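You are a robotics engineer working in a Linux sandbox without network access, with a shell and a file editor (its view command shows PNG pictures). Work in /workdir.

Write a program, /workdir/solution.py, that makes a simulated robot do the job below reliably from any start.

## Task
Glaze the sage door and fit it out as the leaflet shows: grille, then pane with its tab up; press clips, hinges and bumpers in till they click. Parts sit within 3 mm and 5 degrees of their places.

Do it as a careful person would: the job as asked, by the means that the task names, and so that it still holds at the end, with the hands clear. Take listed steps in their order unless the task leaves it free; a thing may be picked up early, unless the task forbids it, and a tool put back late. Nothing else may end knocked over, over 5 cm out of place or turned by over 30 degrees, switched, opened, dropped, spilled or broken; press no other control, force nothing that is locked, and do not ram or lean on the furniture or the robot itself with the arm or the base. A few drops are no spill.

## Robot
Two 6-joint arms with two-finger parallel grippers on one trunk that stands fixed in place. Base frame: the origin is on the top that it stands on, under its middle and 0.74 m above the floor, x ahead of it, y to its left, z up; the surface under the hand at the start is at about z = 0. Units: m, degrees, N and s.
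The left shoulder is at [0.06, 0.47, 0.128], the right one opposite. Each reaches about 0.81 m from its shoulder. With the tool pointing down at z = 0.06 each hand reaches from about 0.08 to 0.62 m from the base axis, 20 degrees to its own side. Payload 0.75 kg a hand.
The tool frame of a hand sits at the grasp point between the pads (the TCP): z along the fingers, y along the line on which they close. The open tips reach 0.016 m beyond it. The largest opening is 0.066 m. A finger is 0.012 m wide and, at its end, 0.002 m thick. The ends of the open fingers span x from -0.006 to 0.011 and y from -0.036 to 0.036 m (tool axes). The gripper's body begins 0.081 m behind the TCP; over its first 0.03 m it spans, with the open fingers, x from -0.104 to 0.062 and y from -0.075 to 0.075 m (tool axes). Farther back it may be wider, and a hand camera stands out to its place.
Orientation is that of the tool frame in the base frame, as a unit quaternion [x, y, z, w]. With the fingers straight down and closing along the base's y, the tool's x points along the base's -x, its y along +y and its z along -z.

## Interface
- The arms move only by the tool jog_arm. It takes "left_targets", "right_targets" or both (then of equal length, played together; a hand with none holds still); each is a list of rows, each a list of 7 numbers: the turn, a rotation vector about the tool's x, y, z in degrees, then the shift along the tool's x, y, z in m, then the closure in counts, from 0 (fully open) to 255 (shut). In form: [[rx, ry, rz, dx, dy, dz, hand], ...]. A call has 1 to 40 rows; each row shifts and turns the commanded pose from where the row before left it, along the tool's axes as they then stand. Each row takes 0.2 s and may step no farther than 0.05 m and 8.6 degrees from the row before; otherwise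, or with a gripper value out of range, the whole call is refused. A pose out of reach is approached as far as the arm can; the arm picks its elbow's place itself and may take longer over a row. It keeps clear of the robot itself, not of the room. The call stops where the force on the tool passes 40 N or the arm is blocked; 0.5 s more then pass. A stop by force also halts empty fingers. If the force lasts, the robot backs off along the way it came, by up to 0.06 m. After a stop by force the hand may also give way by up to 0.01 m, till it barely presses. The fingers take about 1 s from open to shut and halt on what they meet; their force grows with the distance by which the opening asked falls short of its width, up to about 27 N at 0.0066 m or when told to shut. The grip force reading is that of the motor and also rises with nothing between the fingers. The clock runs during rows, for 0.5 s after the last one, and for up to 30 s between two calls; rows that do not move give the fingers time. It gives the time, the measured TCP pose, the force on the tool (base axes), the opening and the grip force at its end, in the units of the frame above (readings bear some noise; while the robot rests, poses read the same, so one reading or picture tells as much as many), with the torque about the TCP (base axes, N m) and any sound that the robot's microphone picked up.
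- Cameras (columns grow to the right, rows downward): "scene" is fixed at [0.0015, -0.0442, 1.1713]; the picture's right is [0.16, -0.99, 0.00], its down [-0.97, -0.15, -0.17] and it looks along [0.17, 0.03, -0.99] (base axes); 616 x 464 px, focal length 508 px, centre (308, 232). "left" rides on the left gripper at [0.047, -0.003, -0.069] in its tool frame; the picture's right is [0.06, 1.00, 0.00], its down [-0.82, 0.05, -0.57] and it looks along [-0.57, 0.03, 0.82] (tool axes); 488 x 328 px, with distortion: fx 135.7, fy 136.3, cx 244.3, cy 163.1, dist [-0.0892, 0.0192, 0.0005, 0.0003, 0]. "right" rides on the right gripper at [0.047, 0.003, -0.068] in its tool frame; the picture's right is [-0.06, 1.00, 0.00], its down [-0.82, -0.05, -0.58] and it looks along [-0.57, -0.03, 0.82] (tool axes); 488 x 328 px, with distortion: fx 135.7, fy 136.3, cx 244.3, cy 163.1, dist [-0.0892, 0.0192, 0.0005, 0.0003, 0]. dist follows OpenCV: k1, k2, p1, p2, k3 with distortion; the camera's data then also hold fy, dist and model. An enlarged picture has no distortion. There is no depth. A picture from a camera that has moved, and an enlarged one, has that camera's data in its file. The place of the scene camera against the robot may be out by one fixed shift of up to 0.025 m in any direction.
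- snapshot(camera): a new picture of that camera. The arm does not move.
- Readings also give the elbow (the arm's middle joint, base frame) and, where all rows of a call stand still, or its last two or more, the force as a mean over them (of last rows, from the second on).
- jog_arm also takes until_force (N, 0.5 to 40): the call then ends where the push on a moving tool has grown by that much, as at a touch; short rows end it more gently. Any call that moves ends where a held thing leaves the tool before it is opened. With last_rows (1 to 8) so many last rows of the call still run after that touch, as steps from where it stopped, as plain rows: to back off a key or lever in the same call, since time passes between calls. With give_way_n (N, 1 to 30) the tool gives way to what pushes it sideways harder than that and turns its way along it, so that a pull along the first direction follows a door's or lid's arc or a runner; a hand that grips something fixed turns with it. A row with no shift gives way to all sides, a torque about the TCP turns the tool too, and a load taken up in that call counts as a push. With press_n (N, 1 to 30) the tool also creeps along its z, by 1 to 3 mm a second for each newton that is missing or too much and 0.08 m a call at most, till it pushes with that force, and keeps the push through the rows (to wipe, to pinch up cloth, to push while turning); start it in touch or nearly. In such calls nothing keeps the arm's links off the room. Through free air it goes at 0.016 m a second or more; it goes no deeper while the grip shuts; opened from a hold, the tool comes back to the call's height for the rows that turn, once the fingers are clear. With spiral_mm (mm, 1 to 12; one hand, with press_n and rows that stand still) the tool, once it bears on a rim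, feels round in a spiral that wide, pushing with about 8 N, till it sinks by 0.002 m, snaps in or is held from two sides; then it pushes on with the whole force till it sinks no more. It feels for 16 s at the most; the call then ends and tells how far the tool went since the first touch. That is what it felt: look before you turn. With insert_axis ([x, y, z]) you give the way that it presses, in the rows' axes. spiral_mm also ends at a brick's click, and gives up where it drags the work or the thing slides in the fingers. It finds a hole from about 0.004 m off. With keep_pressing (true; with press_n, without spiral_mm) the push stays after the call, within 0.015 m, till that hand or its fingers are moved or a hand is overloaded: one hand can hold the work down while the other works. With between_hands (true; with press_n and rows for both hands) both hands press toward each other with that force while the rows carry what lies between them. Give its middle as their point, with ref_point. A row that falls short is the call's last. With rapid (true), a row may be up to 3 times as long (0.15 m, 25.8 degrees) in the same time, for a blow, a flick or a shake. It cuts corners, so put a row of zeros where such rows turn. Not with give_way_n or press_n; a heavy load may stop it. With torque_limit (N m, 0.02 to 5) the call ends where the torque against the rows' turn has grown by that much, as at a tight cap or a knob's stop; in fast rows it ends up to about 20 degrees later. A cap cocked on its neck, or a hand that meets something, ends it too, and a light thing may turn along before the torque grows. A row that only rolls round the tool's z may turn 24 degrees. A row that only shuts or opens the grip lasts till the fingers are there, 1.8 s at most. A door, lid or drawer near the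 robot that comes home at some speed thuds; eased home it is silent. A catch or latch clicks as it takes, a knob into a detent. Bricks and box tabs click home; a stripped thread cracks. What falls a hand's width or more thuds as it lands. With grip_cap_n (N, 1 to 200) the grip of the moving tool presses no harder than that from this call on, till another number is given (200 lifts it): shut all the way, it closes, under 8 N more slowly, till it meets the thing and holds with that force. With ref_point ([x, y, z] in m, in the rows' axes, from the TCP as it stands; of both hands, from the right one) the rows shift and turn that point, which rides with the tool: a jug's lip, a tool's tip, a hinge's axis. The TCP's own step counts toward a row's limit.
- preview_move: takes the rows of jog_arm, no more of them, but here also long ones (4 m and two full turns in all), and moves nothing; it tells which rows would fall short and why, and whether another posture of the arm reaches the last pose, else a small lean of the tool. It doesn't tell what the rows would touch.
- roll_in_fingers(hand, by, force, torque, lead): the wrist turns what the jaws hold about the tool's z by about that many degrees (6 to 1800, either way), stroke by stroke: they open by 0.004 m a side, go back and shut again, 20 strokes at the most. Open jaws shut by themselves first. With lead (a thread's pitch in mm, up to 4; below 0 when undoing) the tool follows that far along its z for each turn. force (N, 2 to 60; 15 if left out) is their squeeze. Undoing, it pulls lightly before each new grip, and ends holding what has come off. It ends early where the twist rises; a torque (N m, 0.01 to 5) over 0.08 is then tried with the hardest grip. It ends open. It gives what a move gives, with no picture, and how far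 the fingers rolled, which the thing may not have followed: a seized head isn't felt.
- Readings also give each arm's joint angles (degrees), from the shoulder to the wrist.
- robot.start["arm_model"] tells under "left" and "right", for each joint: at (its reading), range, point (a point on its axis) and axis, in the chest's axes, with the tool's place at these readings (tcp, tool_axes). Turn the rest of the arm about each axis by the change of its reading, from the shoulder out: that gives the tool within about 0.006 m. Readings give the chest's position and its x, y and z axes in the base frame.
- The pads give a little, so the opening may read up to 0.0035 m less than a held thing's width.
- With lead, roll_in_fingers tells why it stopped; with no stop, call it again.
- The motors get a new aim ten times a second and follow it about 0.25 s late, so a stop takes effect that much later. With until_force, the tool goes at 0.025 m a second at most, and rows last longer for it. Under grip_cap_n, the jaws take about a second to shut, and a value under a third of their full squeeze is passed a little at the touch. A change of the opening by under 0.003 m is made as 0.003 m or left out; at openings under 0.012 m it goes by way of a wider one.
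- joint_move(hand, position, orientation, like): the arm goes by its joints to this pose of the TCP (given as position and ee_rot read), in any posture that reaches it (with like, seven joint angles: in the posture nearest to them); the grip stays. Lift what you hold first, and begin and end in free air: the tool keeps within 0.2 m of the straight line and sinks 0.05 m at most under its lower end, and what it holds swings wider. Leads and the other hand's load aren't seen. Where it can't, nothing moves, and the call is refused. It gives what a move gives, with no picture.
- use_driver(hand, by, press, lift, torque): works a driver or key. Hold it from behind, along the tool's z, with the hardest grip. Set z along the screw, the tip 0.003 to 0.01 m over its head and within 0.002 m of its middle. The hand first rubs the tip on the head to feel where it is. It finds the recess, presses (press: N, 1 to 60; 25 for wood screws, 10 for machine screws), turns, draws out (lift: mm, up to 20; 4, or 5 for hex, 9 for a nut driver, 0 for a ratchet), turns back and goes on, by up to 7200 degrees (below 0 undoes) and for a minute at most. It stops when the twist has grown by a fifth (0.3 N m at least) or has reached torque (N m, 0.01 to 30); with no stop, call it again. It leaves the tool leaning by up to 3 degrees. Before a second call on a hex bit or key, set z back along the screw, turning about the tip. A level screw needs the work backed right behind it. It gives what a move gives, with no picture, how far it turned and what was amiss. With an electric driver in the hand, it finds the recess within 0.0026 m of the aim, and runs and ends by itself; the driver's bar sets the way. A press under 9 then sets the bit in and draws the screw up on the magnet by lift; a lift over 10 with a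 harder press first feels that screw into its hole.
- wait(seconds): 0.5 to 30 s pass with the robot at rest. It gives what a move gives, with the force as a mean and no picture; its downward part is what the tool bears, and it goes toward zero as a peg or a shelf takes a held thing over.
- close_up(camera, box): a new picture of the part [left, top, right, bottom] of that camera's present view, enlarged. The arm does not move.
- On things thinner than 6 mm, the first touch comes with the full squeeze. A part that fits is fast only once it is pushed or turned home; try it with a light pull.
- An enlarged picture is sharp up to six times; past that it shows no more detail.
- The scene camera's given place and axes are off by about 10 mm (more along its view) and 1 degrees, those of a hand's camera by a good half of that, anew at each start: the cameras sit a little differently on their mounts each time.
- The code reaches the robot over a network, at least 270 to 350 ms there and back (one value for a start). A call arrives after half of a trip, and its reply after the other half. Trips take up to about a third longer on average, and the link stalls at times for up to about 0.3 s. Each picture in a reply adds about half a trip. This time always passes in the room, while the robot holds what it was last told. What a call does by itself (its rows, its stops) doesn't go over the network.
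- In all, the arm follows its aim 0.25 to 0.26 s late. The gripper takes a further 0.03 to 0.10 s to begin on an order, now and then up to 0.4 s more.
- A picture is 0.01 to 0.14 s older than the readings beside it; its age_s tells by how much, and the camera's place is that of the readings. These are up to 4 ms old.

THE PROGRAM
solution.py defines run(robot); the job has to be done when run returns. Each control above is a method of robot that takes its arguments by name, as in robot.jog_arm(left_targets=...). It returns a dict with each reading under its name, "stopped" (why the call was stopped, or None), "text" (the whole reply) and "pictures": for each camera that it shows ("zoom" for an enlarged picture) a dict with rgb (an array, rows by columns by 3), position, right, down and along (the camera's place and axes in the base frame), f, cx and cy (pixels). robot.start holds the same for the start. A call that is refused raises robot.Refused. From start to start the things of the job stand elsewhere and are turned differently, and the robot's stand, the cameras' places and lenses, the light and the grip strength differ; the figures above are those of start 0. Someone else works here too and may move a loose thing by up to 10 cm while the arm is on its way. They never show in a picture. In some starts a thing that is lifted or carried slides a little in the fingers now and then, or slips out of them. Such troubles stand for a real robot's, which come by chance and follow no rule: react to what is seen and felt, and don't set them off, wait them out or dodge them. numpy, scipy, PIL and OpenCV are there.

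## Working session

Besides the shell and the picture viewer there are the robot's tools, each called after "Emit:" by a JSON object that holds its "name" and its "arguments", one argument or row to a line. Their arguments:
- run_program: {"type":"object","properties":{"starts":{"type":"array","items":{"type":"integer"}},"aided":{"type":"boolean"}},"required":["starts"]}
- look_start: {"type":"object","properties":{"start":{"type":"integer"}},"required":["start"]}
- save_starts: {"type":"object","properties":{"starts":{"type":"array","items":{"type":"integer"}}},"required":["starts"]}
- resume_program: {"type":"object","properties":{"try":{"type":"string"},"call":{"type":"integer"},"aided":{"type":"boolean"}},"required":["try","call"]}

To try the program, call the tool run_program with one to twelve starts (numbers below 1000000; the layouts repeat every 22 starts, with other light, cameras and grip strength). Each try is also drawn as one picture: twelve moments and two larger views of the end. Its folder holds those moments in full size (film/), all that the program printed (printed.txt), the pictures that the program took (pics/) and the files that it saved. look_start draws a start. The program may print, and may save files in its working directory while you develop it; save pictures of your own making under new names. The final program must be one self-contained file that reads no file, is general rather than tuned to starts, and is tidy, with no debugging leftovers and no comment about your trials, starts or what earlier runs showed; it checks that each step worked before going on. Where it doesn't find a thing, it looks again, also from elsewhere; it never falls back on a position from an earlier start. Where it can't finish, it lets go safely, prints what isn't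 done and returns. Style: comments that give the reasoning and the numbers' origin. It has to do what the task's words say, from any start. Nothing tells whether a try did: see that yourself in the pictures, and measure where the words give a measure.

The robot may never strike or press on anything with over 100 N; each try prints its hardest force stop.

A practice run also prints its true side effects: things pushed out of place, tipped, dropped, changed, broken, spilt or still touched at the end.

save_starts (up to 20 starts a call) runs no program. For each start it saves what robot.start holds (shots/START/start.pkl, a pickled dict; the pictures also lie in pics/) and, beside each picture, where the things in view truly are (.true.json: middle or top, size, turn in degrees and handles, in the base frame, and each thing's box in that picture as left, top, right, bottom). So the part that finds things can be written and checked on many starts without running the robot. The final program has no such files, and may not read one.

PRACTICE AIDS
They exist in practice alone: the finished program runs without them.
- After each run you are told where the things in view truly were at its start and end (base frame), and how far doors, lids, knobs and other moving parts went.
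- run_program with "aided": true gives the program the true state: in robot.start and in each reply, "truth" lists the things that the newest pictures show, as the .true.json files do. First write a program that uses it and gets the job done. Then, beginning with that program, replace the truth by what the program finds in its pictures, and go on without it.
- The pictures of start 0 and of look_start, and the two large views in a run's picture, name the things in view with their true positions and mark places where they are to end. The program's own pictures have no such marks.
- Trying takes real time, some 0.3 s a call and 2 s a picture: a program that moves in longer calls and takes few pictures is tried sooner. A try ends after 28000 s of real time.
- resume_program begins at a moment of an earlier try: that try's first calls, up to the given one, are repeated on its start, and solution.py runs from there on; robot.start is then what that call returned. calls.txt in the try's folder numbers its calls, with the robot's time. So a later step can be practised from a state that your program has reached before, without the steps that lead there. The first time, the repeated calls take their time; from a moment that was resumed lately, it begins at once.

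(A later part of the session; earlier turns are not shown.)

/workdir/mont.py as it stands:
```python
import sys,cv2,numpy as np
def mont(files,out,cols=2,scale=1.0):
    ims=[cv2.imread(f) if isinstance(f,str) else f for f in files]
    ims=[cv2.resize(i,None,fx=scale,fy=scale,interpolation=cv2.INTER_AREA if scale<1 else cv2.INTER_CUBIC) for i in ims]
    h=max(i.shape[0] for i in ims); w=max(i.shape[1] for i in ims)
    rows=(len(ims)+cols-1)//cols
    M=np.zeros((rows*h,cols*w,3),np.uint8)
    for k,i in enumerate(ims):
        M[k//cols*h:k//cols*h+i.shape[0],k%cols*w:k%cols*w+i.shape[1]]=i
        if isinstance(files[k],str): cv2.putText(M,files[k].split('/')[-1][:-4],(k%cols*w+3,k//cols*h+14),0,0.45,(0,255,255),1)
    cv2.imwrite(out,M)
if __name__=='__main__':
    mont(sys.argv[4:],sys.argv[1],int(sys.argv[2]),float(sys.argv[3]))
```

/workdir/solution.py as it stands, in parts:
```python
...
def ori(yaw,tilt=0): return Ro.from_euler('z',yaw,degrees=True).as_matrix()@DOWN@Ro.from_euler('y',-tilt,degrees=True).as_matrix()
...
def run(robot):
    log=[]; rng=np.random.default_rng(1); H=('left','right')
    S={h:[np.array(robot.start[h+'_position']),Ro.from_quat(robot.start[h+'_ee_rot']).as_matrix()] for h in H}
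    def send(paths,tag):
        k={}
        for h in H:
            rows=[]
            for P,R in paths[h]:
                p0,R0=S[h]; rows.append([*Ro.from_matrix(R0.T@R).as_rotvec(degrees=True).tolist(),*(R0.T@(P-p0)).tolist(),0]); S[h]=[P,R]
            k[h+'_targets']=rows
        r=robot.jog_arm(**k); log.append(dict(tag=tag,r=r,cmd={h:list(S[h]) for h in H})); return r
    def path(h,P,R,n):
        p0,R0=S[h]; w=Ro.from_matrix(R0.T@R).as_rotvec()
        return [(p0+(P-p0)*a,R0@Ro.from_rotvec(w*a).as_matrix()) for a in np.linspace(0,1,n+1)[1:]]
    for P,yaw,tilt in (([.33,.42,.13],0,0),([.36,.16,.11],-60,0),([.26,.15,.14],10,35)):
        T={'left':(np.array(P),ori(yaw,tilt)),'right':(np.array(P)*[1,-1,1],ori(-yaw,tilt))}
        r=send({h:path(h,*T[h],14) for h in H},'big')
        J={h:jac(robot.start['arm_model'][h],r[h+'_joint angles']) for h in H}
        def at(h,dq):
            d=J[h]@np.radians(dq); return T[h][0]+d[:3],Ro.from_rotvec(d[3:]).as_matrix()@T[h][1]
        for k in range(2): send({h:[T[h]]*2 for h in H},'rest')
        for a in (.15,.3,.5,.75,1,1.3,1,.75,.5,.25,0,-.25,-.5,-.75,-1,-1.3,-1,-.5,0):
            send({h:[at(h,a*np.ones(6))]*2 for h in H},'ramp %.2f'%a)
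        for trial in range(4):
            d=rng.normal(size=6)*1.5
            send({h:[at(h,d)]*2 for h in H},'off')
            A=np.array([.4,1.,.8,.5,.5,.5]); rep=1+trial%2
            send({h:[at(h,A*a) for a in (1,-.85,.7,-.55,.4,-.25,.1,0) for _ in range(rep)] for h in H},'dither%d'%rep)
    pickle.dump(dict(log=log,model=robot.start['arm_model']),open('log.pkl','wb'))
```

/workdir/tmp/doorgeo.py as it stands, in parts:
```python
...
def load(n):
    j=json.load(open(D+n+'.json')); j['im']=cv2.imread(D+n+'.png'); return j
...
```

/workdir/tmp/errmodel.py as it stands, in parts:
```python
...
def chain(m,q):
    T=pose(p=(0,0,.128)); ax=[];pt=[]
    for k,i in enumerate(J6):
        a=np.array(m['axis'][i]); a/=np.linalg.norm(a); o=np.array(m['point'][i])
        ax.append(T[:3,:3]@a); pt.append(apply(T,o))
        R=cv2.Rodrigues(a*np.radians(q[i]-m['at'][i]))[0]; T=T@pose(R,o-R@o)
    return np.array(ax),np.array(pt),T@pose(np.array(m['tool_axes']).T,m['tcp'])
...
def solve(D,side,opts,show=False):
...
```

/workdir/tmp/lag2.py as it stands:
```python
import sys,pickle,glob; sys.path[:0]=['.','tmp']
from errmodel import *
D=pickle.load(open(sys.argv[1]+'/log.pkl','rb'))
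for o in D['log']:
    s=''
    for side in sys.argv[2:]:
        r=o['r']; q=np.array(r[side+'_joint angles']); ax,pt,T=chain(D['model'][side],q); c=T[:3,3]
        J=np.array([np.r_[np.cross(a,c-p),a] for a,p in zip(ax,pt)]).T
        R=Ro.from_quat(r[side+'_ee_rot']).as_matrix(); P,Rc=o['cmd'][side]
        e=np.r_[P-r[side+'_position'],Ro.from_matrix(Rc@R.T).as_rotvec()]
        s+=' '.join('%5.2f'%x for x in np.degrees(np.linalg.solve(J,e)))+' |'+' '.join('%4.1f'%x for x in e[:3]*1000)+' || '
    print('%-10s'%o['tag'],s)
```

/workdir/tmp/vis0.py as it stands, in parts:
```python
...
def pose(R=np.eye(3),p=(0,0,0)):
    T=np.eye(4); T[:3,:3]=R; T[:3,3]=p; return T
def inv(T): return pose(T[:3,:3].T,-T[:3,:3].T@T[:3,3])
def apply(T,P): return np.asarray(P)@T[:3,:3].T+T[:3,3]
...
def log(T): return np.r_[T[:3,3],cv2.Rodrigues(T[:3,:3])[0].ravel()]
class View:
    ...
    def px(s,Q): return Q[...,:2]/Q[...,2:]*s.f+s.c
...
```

Emit:
{"name": "run_program", "arguments": {
  "starts": [9]
}}

```text
start 9: the program crashed; ended at 81 s after 54 calls; force stops 0; side effects: none; picture: runs/008_start9/film.png
truly, at the start (base frame, m): glazing grille middle [0.319, 0.396, 0.025], turned -18.0 degrees; acrylic pane middle [0.373, 0.563, 0.036], turned -18.0 degrees; glazing clip middle [0.462, -0.225, 0.009], turned -4.0 degrees; glazing clip middle [0.156, -0.203, 0.009], turned 61.0 degrees; glazing clip middle [0.304, -0.408, 0.009], turned 23.0 degrees; glazing clip middle [0.153, -0.156, 0.009], turned -123.0 degrees; press-in hinge middle [0.37, -0.395, 0.016], turned 0.0 degrees; press-in hinge middle [0.481, -0.362, 0.014], turned -76.0 degrees; stem bumper middle [0.062, -0.172, 0.006], turned -53.0 degrees; stem bumper middle [0.311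, -0.243, 0.016], turned -70.0 degrees; glazing rest middle [0.346, 0.48, 0.011], turned -108.0 degrees; fittings board middle [0.315, -0.29, 0.014], turned -90.0 degrees; sage door middle [0.335, 0.045, 0.04], turned -90.0 degrees
truly, at the end (base frame, m): glazing grille middle [0.319, 0.396, 0.025], turned -18.0 degrees; acrylic pane middle [0.373, 0.563, 0.036], turned -18.0 degrees; glazing clip middle [0.462, -0.225, 0.009], turned -4.0 degrees; glazing clip middle [0.156, -0.203, 0.009], turned 61.0 degrees; glazing clip middle [0.153, -0.156, 0.009], turned -123.0 degrees; press-in hinge middle [0.37, -0.395, 0.016], turned 0.0 degrees; press-in hinge middle [0.481, -0.362, 0.014], turned -76.0 degrees; stem bumper middle [0.062, -0.172, 0.006], turned -53.0 degrees; stem bumper middle [0.311, -0.243, 0.016], turned -70.0 degrees; sage door middle [0.335, 0.045, 0.04], turned -90.0 degrees; fittings board middle [0.315, -0.29, 0.014], turned -90.0 degrees; leaflet middle [0.613, 0.058, 0.133], turned -90.0 degrees; glazing rest middle [0.346, 0.48, 0.011], turned -108.0 degrees
Traceback (most recent call last):
  File "solution.py", line 43, in run
    send({h:[at(h,A*a) for a in (1,-.85,.7,-.55,.4,-.25,.1,0) for _ in range(rep)] for h in H},'dither%d'%rep)
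    ~~~~^^^^^^^^^^^^^^^^^^^^^^^^^^^^^^^^^^^^^^^^^^^^^^^^^^^^^^^^^^^^^^^^^^^^^^^^^^^^^^^^^^^^^^^^^^^^^^^^^^^^^^
  File "solution.py", line 26, in send
    r=robot.jog_arm(**k); log.append(dict(tag=tag,r=r,cmd={h:list(S[h]) for h in H})); return r
Refused: row 1 steps farther than a row can; nothing moved
```

```bash
cd /workdir; python3 tmp/lag2.py $(ls -d runs/* | tail -1) left right | awk 'NR<=30 || (NR>30 && ($1!="ramp" || $2=="1.30" || $2=="-1.30") && $1!="off")'
```

```text
Traceback (most recent call last):
  File "/workdir/tmp/lag2.py", line 3, in <module>
    D=pickle.load(open(sys.argv[1]+'/log.pkl','rb'))
                  ~~~~^^^^^^^^^^^^^^^^^^^^^^^^^^^^^
FileNotFoundError: [Errno 2] No such file or directory: 'runs/008_start9/log.pkl'
```

```bash
cd /workdir; python3 - <<'E'
s=open('solution.py').read()
s=s.replace("d=rng.normal(size=6)*1.5","d=rng.uniform(-1,1,size=6)*1.5")
s+='''
    f=open('contact.txt','w')
    def jog(rows,tag,**k):
        r=robot.jog_arm(right_targets=rows,**k); print(tag,r['time'],r['right_position'],r['right_ee_rot'],r['right_ft_force'],r.get('right_mean force'),r['stopped'],[ (a,b) for a,b in r.items() if not a.startswith(('left_','right_','chest','text','time','stopped','pictures','right joints'))],file=f,flush=True); return r
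    send({'left':path('left',np.array([.3,.45,.2]),ori(0),14),'right':path('right',np.array([.335,-.10,.10]),ori(0),14)},'x')
    jog([[0]*6+[255]]*6,'shut')
    for u in (3,6,10):
        jog([[0,0,0,0,0,.002,255]]*25,'touch %d'%u,until_force=u)
        jog([[0]*6+[255]]*3,'rest'); jog([[0]*6+[255]]*3,'rest')
        jog([[0,0,0,0,0,-.01,255]]*2+[[0]*6+[255]]*2,'up .02')
    jog([[0,0,0,0,0,.002,255]]*25,'touch',until_force=6)
    jog([[0]*6+[255]]*10,'press10',press_n=10); jog([[0]*6+[255]]*3,'rest')
    jog([[0]*6+[255]]*15,'press25',press_n=25); jog([[0]*6+[255]]*3,'rest')
    jog([[0,0,0,0,0,-.01,255]]*3+[[0]*6+[255]]*2,'up .03')
    jog([[0,0,0,0,0,.002,255]]*25,'touch',until_force=6)
    for k in range(8): jog([[0,0,0,0,0,.002,255]]*1+[[0]*6+[255]]*2,'push 2mm')
    jog([[0,0,0,0,0,-.01,255]]*4+[[0]*6+[255]]*2,'up .04')
'''
open('solution.py','w').write(s)
E
```

```text
(no output)
```

Emit:
{"name": "run_program", "arguments": {
  "starts": [9]
}}

```text
start 9: the program ran to its end; ended at 213 s after 120 calls; force stops 0; side effects: none; picture: runs/009_start9/film.png
truly, at the start (base frame, m): glazing grille middle [0.319, 0.396, 0.025], turned -18.0 degrees; acrylic pane middle [0.373, 0.563, 0.036], turned -18.0 degrees; glazing clip middle [0.462, -0.225, 0.009], turned -4.0 degrees; glazing clip middle [0.156, -0.203, 0.009], turned 61.0 degrees; glazing clip middle [0.304, -0.408, 0.009], turned 23.0 degrees; glazing clip middle [0.153, -0.156, 0.009], turned -123.0 degrees; press-in hinge middle [0.37, -0.395, 0.016], turned 0.0 degrees; press-in hinge middle [0.481, -0.362, 0.014], turned -76.0 degrees; stem bumper middle [0.062, -0.172, 0.006], turned -53.0 degrees; stem bumper middle [0.311, -0.243, 0.016], turned -70.0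 degrees; glazing rest middle [0.346, 0.48, 0.011], turned -108.0 degrees; fittings board middle [0.315, -0.29, 0.014], turned -90.0 degrees; sage door middle [0.335, 0.045, 0.04], turned -90.0 degrees
truly, at the end (base frame, m): glazing grille middle [0.319, 0.396, 0.025], turned -18.0 degrees; acrylic pane middle [0.373, 0.563, 0.036], turned -18.0 degrees; glazing clip middle [0.462, -0.225, 0.009], turned -4.0 degrees; glazing clip middle [0.156, -0.203, 0.009], turned 61.0 degrees; glazing clip middle [0.304, -0.408, 0.009], turned 23.0 degrees; glazing clip middle [0.153, -0.156, 0.009], turned -123.0 degrees; press-in hinge middle [0.37, -0.395, 0.016], turned 0.0 degrees; press-in hinge middle [0.481, -0.362, 0.014], turned -76.0 degrees; stem bumper middle [0.062, -0.172, 0.006], turned -53.0 degrees; stem bumper middle [0.311, -0.243, 0.016], turned -70.0 degrees; sage door middle [0.335, 0.045, 0.04], turned -90.0 degrees; glazing rest middle [0.346, 0.48, 0.011], turned -108.0 degrees; fittings board middle [0.315, -0.29, 0.014], turned -90.0 degrees; leaflet middle [0.613, 0.058, 0.133], turned -90.0 degrees
```

```bash
cd /workdir; d=$(ls -d runs/* | tail -1); python3 tmp/lag2.py $d left right | awk 'NR<=30 || (NR>30 && ($1!="ramp" || $2=="1.30" || $2=="-1.30") && $1!="off")'; cut -c1-260 $d/contact.txt
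```

```text
big         0.22 -0.75  0.57  0.01 -0.41  0.22 |-1.8 -0.8  0.8 || -0.38  0.38  0.58 -0.07 -0.72 -0.47 |-0.1 -2.1 -4.7 || 
rest        0.10 -0.60  0.36  0.18 -0.15  0.04 |-1.6 -0.8  1.1 || -0.36  0.26  0.49 -0.07 -0.51 -0.46 |-0.4 -2.1 -3.7 || 
rest        0.10 -0.56  0.33  0.18 -0.15  0.04 |-1.4 -0.8  1.1 || -0.37  0.26  0.44 -0.07 -0.45 -0.46 |-0.3 -2.1 -3.4 || 
ramp 0.15   0.22 -0.38  0.16  0.18  0.20  0.10 |-1.8 -1.4  1.1 || -0.18  0.35  0.12 -0.11 -0.09 -0.21 |-0.1 -1.3 -2.3 || 
ramp 0.30  -0.16 -0.22  0.20  0.40  0.20 -0.31 |-1.8 -0.2  0.1 || -0.12  0.39  0.27 -0.17 -0.26 -0.08 |-0.3 -1.2 -3.2 || 
ramp 0.50   0.01 -0.05  0.24  0.30  0.29 -0.03 |-2.4 -0.6 -0.9 ||  0.06  0.40  0.30 -0.30 -0.11  0.09 |-1.1 -0.9 -3.4 || 
ramp 0.75   0.23  0.25  0.41  0.14  0.29  0.10 |-3.5 -0.9 -3.1 || -0.02  0.35  0.22 -0.09 -0.03  0.14 |-1.0 -0.6 -2.7 || 
ramp 1.00  -0.13  0.42  0.46  0.28  0.26 -0.23 |-3.4  0.4 -4.1 || -0.01  0.34  0.37  0.02 -0.09 -0.26 |-1.7 -0.3 -3.3 || 
ramp 1.30  -0.02  0.24  0.63  0.26  0.17 -0.12 |-4.1  0.1 -4.0 ||  0.07  0.28  0.37 -0.24 -0.09 -0.11 |-1.7 -0.8 -3.1 || 
ramp 1.00  -0.34 -0.03  0.23 -0.05  0.07 -0.43 |-1.1  2.0 -0.9 || -0.23 -0.05  0.01 -0.45 -0.31 -0.31 | 1.5 -2.3  0.1 || 
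ramp 0.75  -0.48 -0.39  0.09  0.06 -0.13 -0.58 | 0.4  2.0  1.4 || -0.13 -0.43 -0.15 -0.42 -0.34 -0.31 | 2.4 -1.6  2.6 || 
ramp 0.50  -0.42 -0.61 -0.22  0.11 -0.06 -0.63 | 1.8  1.3  3.9 || -0.23 -0.67 -0.34 -0.23 -0.39 -0.09 | 3.6 -1.1  4.6 || 
ramp 0.25  -0.08 -0.60 -0.23  0.02 -0.14 -0.35 | 1.8  0.0  3.9 || -0.28 -0.65 -0.34 -0.34 -0.49 -0.19 | 4.0 -1.7  4.6 || 
ramp 0.00  -0.33 -0.43 -0.46  0.09  0.18 -0.60 | 2.1  0.9  4.3 || -0.17 -0.53 -0.45 -0.41 -0.46 -0.03 | 4.4 -1.4  4.6 || 
ramp -0.25 -0.14 -0.66 -0.36  0.04 -0.13 -0.47 | 2.4  0.1  4.9 || -0.19 -0.51 -0.41 -0.34 -0.28 -0.26 | 3.5 -1.4  4.4 || 
ramp -0.50 -0.11 -0.53 -0.54  0.08 -0.06 -0.08 | 3.0 -0.3  5.2 || -0.05 -0.63 -0.38 -0.48 -0.50 -0.17 | 4.0 -1.2  4.9 || 
ramp -0.75 -0.11 -0.46 -0.60 -0.03 -0.15 -0.03 | 3.7 -0.0  5.2 || -0.07 -0.45 -0.36 -0.38 -0.35 -0.42 | 3.3 -1.0  4.0 || 
ramp -1.00 -0.19 -0.59 -0.50  0.01 -0.09 -0.21 | 3.0  0.4  5.4 || -0.12 -0.49 -0.37 -0.26 -0.52 -0.02 | 3.9 -0.8  4.3 || 
ramp -1.30 -0.10 -0.67 -0.49 -0.12 -0.14 -0.18 | 3.0  0.4  5.8 || -0.27 -0.67 -0.29 -0.39 -0.55 -0.23 | 3.7 -2.0  4.9 || 
ramp -1.00  0.11 -0.43 -0.09  0.27  0.10 -0.11 |-0.2 -1.4  2.5 ||  0.03 -0.33  0.01 -0.10 -0.15  0.08 | 0.5 -0.1  1.6 || 
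ramp -0.50  0.11  0.08  0.30  0.42  0.30  0.02 |-2.9 -1.4 -2.0 ||  0.06  0.11  0.32 -0.04 -0.27 -0.21 |-0.7  0.0 -2.1 || 
ramp 0.00   0.12  0.27  0.32  0.19  0.43  0.28 |-3.3 -0.6 -2.9 ||  0.06  0.34  0.37 -0.13 -0.11 -0.01 |-1.5 -0.4 -3.5 || 
off         0.13  0.28 -0.50  0.20 -0.22 -0.08 | 3.1 -1.9  1.1 ||  0.08  0.55 -0.59 -0.03 -0.34 -0.19 | 4.2  1.1  0.2 || 
dither1     0.02 -0.31  0.01  0.08  0.05  0.11 |-0.3 -0.3  1.4 || -0.16 -0.31  0.04 -0.33 -0.13 -0.16 | 0.6 -1.8  1.3 || 
off         0.02 -0.50  0.07  0.20  0.43 -0.39 |-2.0 -0.4  2.0 ||  0.36 -0.57  0.25 -0.55 -0.26  0.00 |-0.4 -0.2  1.5 || 
dither2    -0.12 -0.22 -0.09  0.05 -0.05 -0.14 | 0.7  0.3  1.5 || -0.14  0.10  0.04 -0.28 -0.33 -0.04 | 1.2 -1.4 -0.7 || 
off        -0.41  0.34 -0.63  0.10  0.01 -0.27 | 3.6  1.0  1.5 || -0.46  0.21 -0.12 -0.09 -0.69 -0.48 | 3.4 -1.9 -0.4 || 
dither1    -0.06 -0.21 -0.09  0.05 -0.07  0.15 | 0.7  0.0  1.4 ||  0.04 -0.26  0.03 -0.11 -0.33 -0.26 | 1.0  0.0  1.1 || 
off        -0.24 -0.58  0.51 -0.10 -0.15  0.06 |-1.9  1.8  0.3 ||  0.01 -0.44  0.28 -0.51 -0.34  0.35 |-0.1 -1.6  0.7 || 
dither2    -0.20 -0.21  0.08  0.07 -0.12 -0.34 | 0.1  0.7  0.6 ||  0.17 -0.30  0.28 -0.43 -0.25  0.08 |-0.5 -0.7  0.1 || 
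big        -0.10  0.43 -0.67  0.46  0.11 -0.49 | 1.4 -2.6  0.1 ||  0.34  0.38 -0.21 -0.03 -0.28 -0.16 |-0.4  3.1 -1.8 || 
rest       -0.10  0.36 -0.54  0.46  0.05 -0.49 | 1.1 -2.3  0.0 ||  0.32  0.13  0.14 -0.03 -0.38 -0.19 |-1.2  2.0 -1.7 || 
rest       -0.11  0.32 -0.47  0.46  0.01 -0.50 | 1.0 -2.1 -0.1 ||  0.31  0.11  0.19 -0.03 -0.41 -0.19 |-1.3  1.9 -1.8 || 
ramp 1.30   0.08  0.03  0.59  0.72  0.08 -0.25 |-4.5  0.4 -2.9 ||  0.28  0.17  0.66  0.19 -0.44  0.49 |-3.3  0.4 -4.5 || 
ramp -1.30 -0.40 -1.57 -0.04  0.60 -0.75 -0.57 | 3.0 -1.5 12.3 ||  0.07 -1.24 -0.07 -0.25 -0.85 -0.24 | 2.7  2.3 10.0 || 
dither1    -0.13 -0.77  0.22  0.56 -0.08 -0.30 |-1.0 -0.2  4.7 ||  0.04 -0.80  0.54  0.29 -0.42 -0.14 |-1.6  0.2  3.3 || 
dither2    -0.25 -0.53  0.11  0.67 -0.25 -0.35 | 0.1 -0.6  3.4 ||  0.10 -0.63  0.27  0.23 -0.53 -0.12 |-0.6  1.6  3.4 || 
dither1    -0.20 -0.59  0.10  0.45 -0.47 -0.23 | 0.9 -1.0  3.9 ||  0.17 -0.58  0.13  0.12 -0.41  0.14 |-0.5  1.9  3.7 || 
dither2    -0.20 -0.52  0.03  0.67 -0.18 -0.14 |-0.1 -1.0  3.7 ||  0.16 -0.35  0.27  0.18 -0.56  0.01 |-0.8  1.8  1.3 || 
big         0.09 -0.06 -0.20  0.13  0.13  0.16 |-0.6 -0.8  1.2 ||  0.36  0.46 -0.27 -0.08  0.05  0.33 |-1.4  2.5 -1.4 || 
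rest        0.05 -0.12 -0.16  0.24 -0.00  0.11 |-0.7 -0.9  1.1 ||  0.34  0.46 -0.29  0.04  0.04  0.25 |-1.6  2.5 -1.5 || 
rest        0.05 -0.12 -0.16  0.23 -0.00  0.11 |-0.7 -0.9  1.1 ||  0.33  0.45 -0.25  0.04  0.02  0.26 |-1.6  2.4 -1.6 || 
ramp 1.30   0.19  0.37  0.24  1.05  0.28 -0.12 |-4.2  1.8 -5.1 ||  0.34  0.29  0.41  0.60 -0.30  0.07 |-4.0  0.0 -4.9 || 
ramp -1.30  0.04 -1.08 -0.31  0.76 -0.40 -0.06 |-1.8 -2.5  7.0 || -0.16 -1.13 -0.04 -0.03 -0.82 -0.05 | 1.0  2.1  7.3 || 
dither1     0.13 -0.79  0.04  0.83 -0.24 -0.27 |-3.0 -0.8  3.1 ||  0.16 -0.64  0.30  0.21 -0.47 -0.13 |-1.8  0.6  2.0 || 
dither2    -0.04 -0.59 -0.04  0.81 -0.18 -0.30 |-1.9 -0.4  2.3 ||  0.13 -0.57  0.04  0.27 -0.20 -0.21 |-1.5  0.8  2.8 || 
dither1     0.13 -0.22 -0.10  0.61 -0.14 -0.19 |-2.2 -1.3  0.7 ||  0.23 -0.11  0.06  0.02 -0.35 -0.03 |-1.4  1.7  0.2 || 
dither2     0.05 -0.06 -0.30  0.64 -0.06  0.05 |-1.6 -1.7  0.6 ||  0.13 -0.32 -0.08  0.25 -0.08  0.17 |-1.3  1.0  1.9 || 
shut 153.0 [0.3349, -0.1003, 0.1011] [0.002, 1.0, -0.003, 0.0] [-1.8, -2.1, -0.3] [-2.22, -2.81, -0.32] None []
touch 3 158.3 [0.3374, -0.0991, 0.0656] [0.001, 1.0, 0.002, 0.002] [-0.2, 1.9, 1.0] None stopped in row 22 (right hand): the force on the tool changed by as much as was asked; the commanded pose now lies on the row's line, as far along as the tool got []
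rest 159.8 [0.3358, -0.101, 0.0655] [0.001, 1.0, -0.003, -0.001] [0.2, -0.7, -0.1] [-0.5, -0.46, 0.06] None []
rest 161.2 [0.3358, -0.101, 0.0656] [0.001, 1.0, -0.003, -0.001] [-0.9, -0.9, -0.6] [-0.77, -0.67, -0.64] None []
up .02 162.9 [0.3345, -0.1032, 0.0748] [0.001, 1.0, -0.013, -0.008] [0.7, 0.1, -1.6] [0.44, 0.44, -2.37] None []
touch 6 166.9 [0.3373, -0.0995, 0.0657] [0.001, 1.0, 0.001, 0.003] [-0.2, 1.1, 0.2] None stopped in row 15 (right hand): the force on the tool changed by as much as was asked; the commanded pose now lies on the row's line, as far along as the tool got []
rest 168.3 [0.3353, -0.1011, 0.0657] [0.001, 1.0, -0.004, -0.002] [-1.2, -1.4, 0.0] [-1.45, -1.62, -0.53] None []
rest 169.8 [0.3354, -0.1011, 0.0657] [0.001, 1.0, -0.004, -0.002] [0.0, 0.0, -0.2] [-0.42, -0.43, 0.06] None []
up .02 171.5 [0.3351, -0.1016, 0.0754] [0.001, 1.0, -0.012, -0.009] [0.4, -0.2, -2.2] [0.23, 0.37, -2.03] None []
touch 10 175.6 [0.3378, -0.0986, 0.0656] [0.001, 1.0, 0.002, 0.003] [0.8, 0.8, 1.2] None stopped in row 16 (right hand): the force on the tool changed by as much as was asked; the commanded pose now lies on the row's line, as far along as the tool got []
rest 177.1 [0.3365, -0.1005, 0.0656] [0.0, 1.0, -0.003, 0.0] [-0.8, -0.8, 0.0] [-0.34, -0.75, -0.04] None []
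rest 178.6 [0.3365, -0.1006, 0.0656] [0.0, 1.0, -0.003, 0.0] [-0.4, -0.4, -0.5] [-0.27, -0.64, -0.26] None []
up .02 180.2 [0.3352, -0.1026, 0.0751] [0.0, 1.0, -0.014, -0.008] [-0.2, 0.8, -3.5] [0.07, 0.42, -2.38] None []
touch 184.1 [0.3373, -0.0999, 0.0655] [0.0, 1.0, 0.0, 0.004] [1.1, 0.8, 1.8] None stopped in row 15 (right hand): the force on the tool changed by as much as was asked; the commanded pose now lies on the row's line, as far along as the tool got []
press10 187.1 [0.3375, -0.0986, 0.0656] [-0.001, 1.0, 0.004, 0.004] [-1.4, -2.2, 10.6] [-1.47, -1.78, 9.94] None []
rest 188.5 [0.3375, -0.0986, 0.0656] [-0.001, 1.0, 0.004, 0.004] [-2.1, -1.7, 9.4] [-1.6, -1.91, 10.26] None []
press25 192.4 [0.3386, -0.0969, 0.0655] [-0.002, 1.0, 0.012, 0.009] [-3.6, -5.5, 25.1] [-4.06, -5.35, 24.78] None []
rest 193.9 [0.3387, -0.0969, 0.0655] [-0.002, 1.0, 0.012, 0.009] [-2.9, -5.0, 24.7] [-3.72, -4.75, 25.0] None []
up .03 195.8 [0.3354, -0.1018, 0.0709] [0.0, 1.0, -0.004, -0.004] [-1.8, -2.3, -0.2] [-2.01, -1.83, -0.93] None []
touch 198.6 [0.3377, -0.0992, 0.0655] [0.0, 1.0, 0.002, 0.001] [0.8, 0.0, -0.5] None stopped in row 9 (right hand): the force on the tool changed by as much as was asked; the commanded pose now lies on the row's line, as far along as the tool got []
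push 2mm 200.0 [0.3369, -0.1007, 0.0653] [0.0, 1.0, -0.001, 0.0] [-0.4, -1.2, 1.4] [-0.21, -0.22, 0.59] None []
push 2mm 201.5 [0.3369, -0.1007, 0.0652] [0.0, 1.0, -0.001, 0.0] [-0.4, 0.6, 4.5] [0.2, 0.42, 3.33] None []
push 2mm 203.0 [0.3369, -0.1007, 0.0652] [0.0, 1.0, -0.001, 0.0] [-1.5, -2.4, 5.3] [-1.35, -1.71, 5.63] None []
push 2mm 204.5 [0.3374, -0.1, 0.0655] [0.0, 1.0, 0.0, 0.001] [-1.4, -2.6, 8.8] [-1.43, -2.26, 9.02] None []
push 2mm 205.9 [0.3378, -0.0995, 0.0655] [0.0, 1.0, 0.002, 0.002] [-1.7, -2.7, 12.3] [-1.67, -2.63, 12.72] None []
push 2mm 207.4 [0.3379, -0.0991, 0.0654] [0.0, 1.0, 0.004, 0.003] [-1.8, -2.1, 15.2] [-1.89, -2.6, 15.43] None []
push 2mm 208.9 [0.3378, -0.0991, 0.0654] [0.0, 1.0, 0.004, 0.004] [-0.8, -2.9, 17.5] [-2.07, -2.98, 17.21] None []
push 2mm 210.3 [0.3379, -0.099, 0.0654] [0.0, 1.0, 0.006, 0.005] [-3.0, -3.7, 19.3] [-2.71, -3.88, 18.97] None []
up .04 212.5 [0.3352, -0.1025, 0.079] [0.0, 1.0, -0.013, -0.009] [0.4, -0.2, -2.8] [0.16, 0.59, -2.31] None []
```

```bash
cd /workdir
cat > tmp/fing.py <<'E'
import sys,pickle; sys.path[:0]=['.','tmp']
from vis0 import *
from mont import mont
np.set_printoptions(precision=2,suppress=True,linewidth=200)
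ims=[]
for run in ('007_start9','007_start12','007_start14'):
    D=pickle.load(open(f'runs/{run}/log.pkl','rb'))
    for side in ('left','right'):
        M=[log(inv(pose(Ro.from_quat(l['r'][side+'_ee_rot']).as_matrix(),l['r'][side+'_position']))@View(l['pic']).T) for l in D['log'] if l['side']==side]
        M=np.array(M); print(side,np.median(M,0)*[1e3,1e3,1e3,57.296,57.296,57.296],M.std(0)*[1e3,1e3,1e3,57.3,57.3,57.3])
        for l in [l for l in D['log'] if l['side']==side and l['tag']=='finger']:
            if side=='right' and run!='007_start12': ims.append((255*(l['pic']['rgb'][:,:,::-1]/255.)**.55).astype(np.uint8))
mont(ims,'tmp/a.png',3,1.1)
E
python3 tmp/fing.py
```

```text
left [ 47.19  -2.97 -68.48 -28.1  -26.53  83.61] [0.23 0.22 0.17 0.08 0.06 0.05]
right [ 47.92   2.97 -68.71 -26.88 -28.61  90.18] [0.58 0.92 0.28 0.1  0.07 0.05]
left [ 46.83  -2.97 -68.46 -28.16 -26.44  83.61] [0.2  0.22 0.18 0.05 0.06 0.04]
right [ 47.42   1.91 -68.75 -26.93 -28.57  90.18] [0.62 0.33 0.2  0.06 0.07 0.06]
left [ 47.12  -2.7  -68.55 -28.05 -26.49  83.6 ] [0.18 0.22 0.15 0.07 0.05 0.05]
right [ 46.98   3.61 -68.77 -26.84 -28.54  90.2 ] [0.68 0.48 0.27 0.05 0.07 0.04]
```

View /workdir/tmp/a.png

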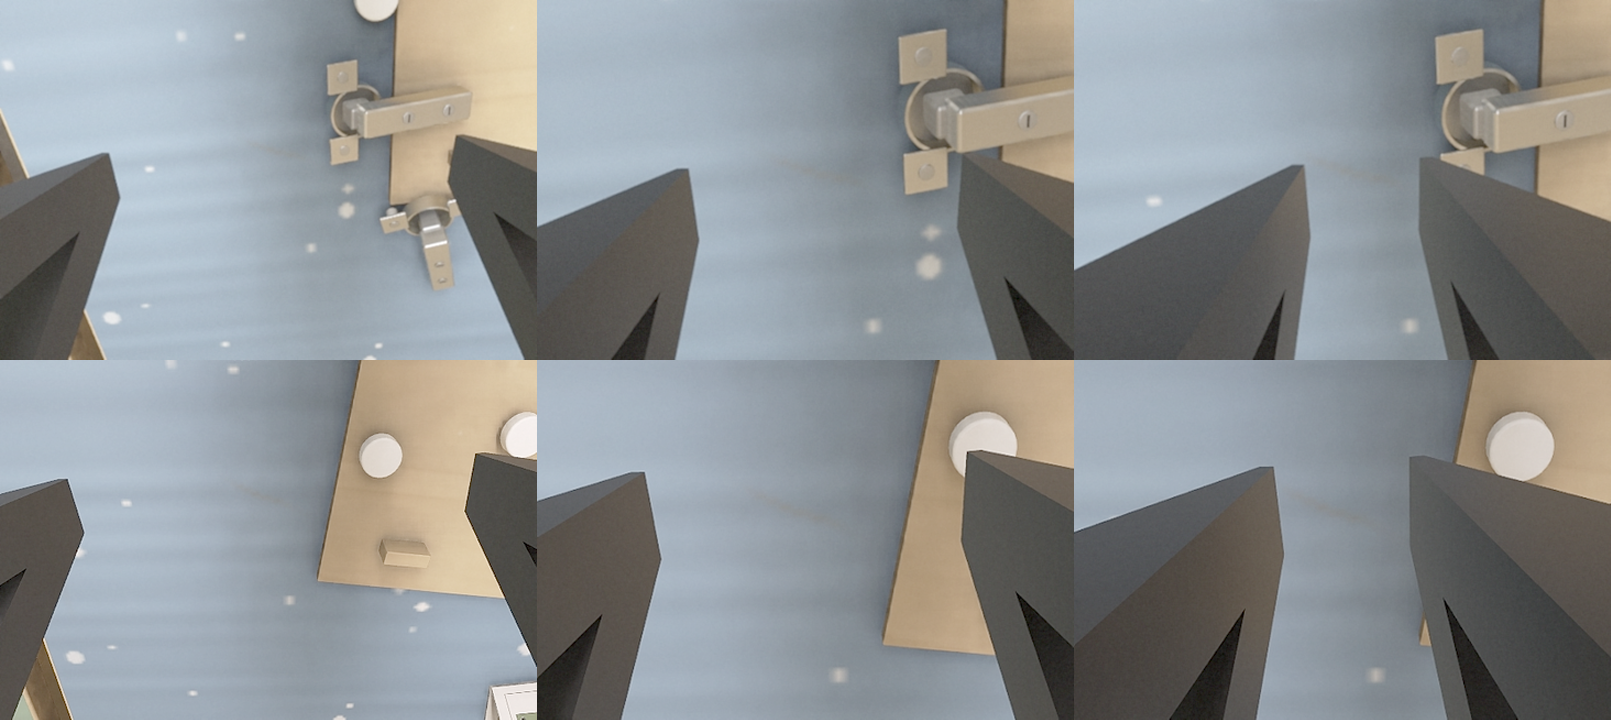

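```bash
cd /workdir; cat > tmp/fing2.py <<'E'
import sys,pickle; sys.path[:0]=['.','tmp']
from errmodel import *
for run in ('007_start9','007_start12','007_start14'):
    D=pickle.load(open(f'runs/{run}/log.pkl','rb'))
    for side in ('left','right'):
        L=[l for l in D['log'] if l['side']==side]
        for src in ('read','fk'):
            A=[];y=[]
            for l in L:
                R=Ro.from_quat(l['r'][side+'_ee_rot']).as_matrix(); p=np.array(l['r'][side+'_position'])
                if src=='fk': T=chain(D['model'][side],l['r'][side+'_joint angles'])[2]; R,p=T[:3,:3],T[:3,3]
                A.append(np.c_[R,np.eye(3)]); y.append(l['pic']['position']-p)
            A=np.vstack(A); y=np.concatenate(y); x=np.linalg.lstsq(A,y,rcond=None)[0]
            print(side,src,x*1000,(y-A@x).reshape(-1,3).std(0)*1000)
        l=L[0]; print('   chest',l['r']['chest position'],L[-1]['r']['chest position'])
E
python3 tmp/fing2.py
```

```text
left read [ 47.06  -2.81 -68.55  -0.2   -0.19  -0.07] [0.18 0.19 0.17]
left fk [ 47.08  -2.79 -68.26  -0.17  -0.17   0.13] [0.2  0.2  0.27]
   chest [0.0001, -0.0001, 0.128] [0.0001, -0.0001, 0.128]
right read [ 46.99   2.86 -68.46  -1.31   0.21   0.22] [0.18 0.16 0.18]
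right fk [ 47.02   2.88 -68.36  -1.35   0.22   0.35] [0.25 0.2  0.29]
   chest [0.0001, -0.0001, 0.128] [0.0001, -0.0001, 0.128]
left read [ 47.02  -2.82 -68.49   0.2   -0.13  -0.04] [0.17 0.19 0.18]
left fk [ 47.1   -2.81 -68.61   0.32  -0.08  -0.14] [0.21 0.2  0.27]
   chest [-0.0001, 0.0001, 0.1281] [-0.0001, 0.0001, 0.1281]
right read [ 47.06   2.77 -68.6    0.36  -1.03   0.12] [0.18 0.16 0.17]
right fk [ 47.02   2.95 -68.69   0.51  -1.15   0.07] [0.22 0.18 0.29]
   chest [-0.0001, 0.0001, 0.1281] [-0.0001, 0.0001, 0.1281]
left read [ 47.    -2.84 -68.49  -0.17   0.17   0.03] [0.14 0.18 0.14]
left fk [ 47.03  -2.78 -68.83  -0.07   0.03  -0.23] [0.22 0.19 0.29]
   chest [-0.0, 0.0001, 0.128] [-0.0, 0.0001, 0.128]
right read [ 47.03   2.85 -68.56   0.11   1.04   0.15] [0.14 0.15 0.18]
right fk [ 47.11   2.8  -68.44   0.09   1.02   0.25] [0.22 0.19 0.33]
   chest [-0.0, 0.0001, 0.128] [-0.0, 0.0001, 0.128]
```

```bash
cd /workdir; cat > tmp/fing3.py <<'E'
import sys,pickle; sys.path[:0]=['.','tmp']
from errmodel import *
from mont import mont
MN={'left':pose(Ro.from_rotvec([-28.10,-26.49,83.61],degrees=True).as_matrix(),(.04703,-.00283,-.06853)),'right':pose(Ro.from_rotvec([-26.88,-28.57,90.19],degrees=True).as_matrix(),(.04703,.00283,-.06853))}
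obs=[];M0=[]
for run in ('007_start9','007_start12','007_start14'):
    D=pickle.load(open(f'runs/{run}/log.pkl','rb')); C=pickle.load(open(f'tmp/{run}.pkl','rb'))
    for side in ('left','right'):
        x=solve(C,side,'sag base'); ct,cr=x[10:13],x[13:16]
        M=pose(cv2.Rodrigues(cr)[0]@MN[side][:3,:3],MN[side][:3,3]+ct); M0.append(M)
        for l in [l for l in D['log'] if l['side']==side and l['tag']=='finger']:
            v=View(l['pic']); g=cv2.GaussianBlur(v.rgb.max(2),(0,0),.7)
            m=cv2.morphologyEx((g<62).astype(np.uint8),cv2.MORPH_OPEN,np.ones((3,3)))
            n,lab=cv2.connectedComponents(m)
            for sg,lb in ((-1,np.bincount(lab[-1,:200][lab[-1,:200]>0]).argmax()),(1,np.bincount(lab[-1,300:][lab[-1,300:]>0]).argmax())):
                c=max(cv2.findContours((lab==lb).astype(np.uint8),cv2.RETR_EXTERNAL,cv2.CHAIN_APPROX_NONE)[0],key=len)[:,0].astype(float)
                c=c[(c[:,0]>1)&(c[:,0]<486)&(c[:,1]<324)]
                # subpixel: move to the half level along the gradient
                gx,gy=np.gradient(g)[::-1]; I=c.astype(int); G=np.c_[gx[I[:,1],I[:,0]],gy[I[:,1],I[:,0]]]; G/=np.linalg.norm(G,axis=1,keepdims=True)+1e-9
                s=np.arange(-3,3.01,.25); U=(c[:,None]+s[None,:,None]*G[:,None]).astype(np.float32); pr=cv2.remap(g,U[...,0],U[...,1],cv2.INTER_LINEAR); d=np.maximum(np.diff(pr,axis=1),0)**2
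                c=c+G*((d*(s[1:]-.125)).sum(1)/(d.sum(1)+1e-9))[:,None]
                obs.append((len(M0)-1,v,l['r'][side+'_width'],sg,c[::2]))
def poly(p,w,sg):
    xa,ya,yt,ox,oy,ix,iy,yb=p[:8]
    P=np.array([[xa+ox,yt+oy,-.004],[xa,yt,.016],[xa,ya,.016],[-xa,yb,.016],[-xa+ix,yb+iy,-.004]])
    P[0]=P[1]+(P[0]-P[1])*2;P[4]=P[3]+(P[4]-P[3])*2
    P[:,1]=sg*(P[:,1]+w/2); return P
def res(p,pr=True):
    out=[]
    for k,v,w,sg,c in obs:
        M=pose(Ro.from_rotvec(p[8+6*k+3:8+6*k+6]).as_matrix()@M0[k][:3,:3],M0[k][:3,3]+p[8+6*k:8+6*k+3])
        U=v.px(apply(inv(M),poly(p,w,sg))); d=[]
        for a,b in zip(U[:-1],U[1:]):
            t=np.clip((c-a)@(b-a)/((b-a)@(b-a)),0,1); d.append(np.linalg.norm(c-a-t[:,None]*(b-a),axis=1))
        out.append(np.min(d,0))
    q=p[8:].reshape(-1,6)
    return np.r_[np.concatenate(out)*.5,(q[:,3:]/[.003,.003,.01]).ravel(),(q[:,:3]/.01).ravel()]
p=np.r_[.006,0,.002,.005,.008,0,0,0,np.zeros(36)]
for fs in (10,2,.3): p=least_squares(res,p,loss='cauchy',f_scale=fs,x_scale=.001,max_nfev=25).x
print(p[:8]*1000,np.median(res(p))*2); print(p[8:].reshape(-1,6)*[1e3,1e3,1e3,57.3,57.3,57.3])
E
python3 tmp/fing3.py | tail -7
```

```text
left sag base 40 chi med 0.8 mm [0.26 0.34 0.12] deg [0.08 0.06 0.03] fk 0.0004
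right sag base 35 chi med 0.7 mm [0.29 0.16 0.13] deg [0.05 0.08 0.01] fk 0.0006
left sag base 40 chi med 0.9 mm [0.3  0.34 0.22] deg [0.1  0.07 0.03] fk 0.0002
right sag base 33 chi med 0.8 mm [0.17 0.21 0.16] deg [0.06 0.06 0.02] fk 0.0006
left sag base 27 chi med 1.2 mm [0.24 0.34 0.26] deg [0.1  0.07 0.02] fk 0.0006
right sag base 36 chi med 1.0 mm [0.37 0.24 0.25] deg [0.08 0.1  0.02] fk 0.0006Traceback (most recent call last):
  File "/workdir/tmp/fing3.py", line 15, in <module>
    for sg,lb in ((-1,np.bincount(lab[-1,:200][lab[-1,:200]>0]).argmax()),(1,np.bincount(lab[-1,300:][lab[-1,300:]>0]).argmax())):
                                                                             ~~~~~~~~~~~~~~~~~~~~~~~~~~~~~~~~~~~~~~~~~~~~~~~~^^
ValueError: attempt to get argmax of an empty sequence
```

```bash
cd /workdir; sed -i 's/(g<62)/(g<.6*np.median(g[:100]))/' tmp/fing3.py; python3 tmp/fing3.py 2>&1| tail -7
```

```text
left sag base 27 chi med 1.2 mm [0.24 0.34 0.26] deg [0.1  0.07 0.02] fk 0.0006
right sag base 36 chi med 1.0 mm [0.37 0.24 0.25] deg [0.08 0.1  0.02] fk 0.0006
Traceback (most recent call last):
  File "/workdir/tmp/fing3.py", line 15, in <module>
    for sg,lb in ((-1,np.bincount(lab[-1,:200][lab[-1,:200]>0]).argmax()),(1,np.bincount(lab[-1,300:][lab[-1,300:]>0]).argmax())):
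                                                                             ~~~~~~~~~~~~~~~~~~~~~~~~~~~~~~~~~~~~~~~~~~~~~~~~^^
ValueError: attempt to get argmax of an empty sequence
```

```bash
cd /workdir; python3 - <<'E'
s=open('tmp/fing3.py').read()
s=s.replace("((-1,np.bincount(lab[-1,:200][lab[-1,:200]>0]).argmax()),(1,np.bincount(lab[-1,300:][lab[-1,300:]>0]).argmax()))","[(sg,np.bincount(z[z>0]).argmax()) for sg,z in ((-1,lab[230:,:200]),(1,lab[230:,300:])) if z.any()]")
open('tmp/fing3.py','w').write(s)
E
python3 tmp/fing3.py 2>&1| tail -7
```

```text
[  9.77  31.24 -33.09 -31.83  43.72 -67.88   6.59  -0.87] 2.0994819334617727
[[-111.02   -0.02   -1.98   -0.12   54.36   -0.3 ]
 [-104.19   -1.03   -5.62   -0.7    51.45   -0.46]
 [-101.93    2.     -7.52    1.09   50.18    0.47]
 [ -94.64    0.22   -7.57   -0.02   53.7    -0.16]
 [-100.8     0.23  -10.4    -0.12   51.98    0.11]
 [ -97.58   -0.09    0.35    0.22   55.86    0.72]]
```

```bash
cd /workdir; python3 - <<'E'
s=open('tmp/fing3.py').read()
s=s.replace("c=c[(c[:,0]>1)&(c[:,0]<486)&(c[:,1]<324)]","c=c[(c[:,0]>1)&(c[:,0]<486)&(c[:,1]<324)&(c[:,1]>100)]; top=c[c[:,1].argmin()]; c=c[np.linalg.norm(c-top,axis=1)<v.f*.25]")
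s=s.replace("p=np.r_[.006,0,.002,.005,.008,0,0,0,np.zeros(36)]","""p=np.r_[.006,0,.002,.005,.008,0,0,0,np.zeros(36)]
def draw(p,name):
    ims={}
    for k,v,w,sg,c in obs:
        im=ims.setdefault(id(v),v.rgb[:,:,::-1].astype(np.uint8).copy())
        M=pose(Ro.from_rotvec(p[8+6*k+3:8+6*k+6]).as_matrix()@M0[k][:3,:3],M0[k][:3,3]+p[8+6*k:8+6*k+3])
        cv2.polylines(im,[v.px(apply(inv(M),poly(p,w,sg))).round().astype(np.int32)],False,(0,0,255))
        for q in c[::3]: cv2.circle(im,tuple(q.round().astype(int)),1,(0,255,0))
    mont(list(ims.values())[:6],name,3,.8)
draw(p,'tmp/a.png')""")
open('tmp/fing3.py','w').write(s)
E
python3 tmp/fing3.py 2>&1| tail -7
```

```text
[ 4.97 -0.05  1.54  3.91  9.12 -7.07  1.98 -0.11] 0.3045524964059544
[[-3.64 -0.17 -0.23 -0.01  0.08 -0.44]
 [-3.58 -0.46  0.92 -0.01  0.   -0.64]
 [-3.33  0.8   1.32  0.18  0.    0.4 ]
 [-3.29 -0.04  0.98 -0.1  -0.01 -0.2 ]
 [-3.3   0.8   0.1   0.11 -0.22  0.23]
 [-3.76 -0.02  0.74 -0.02  0.18  0.68]]
```

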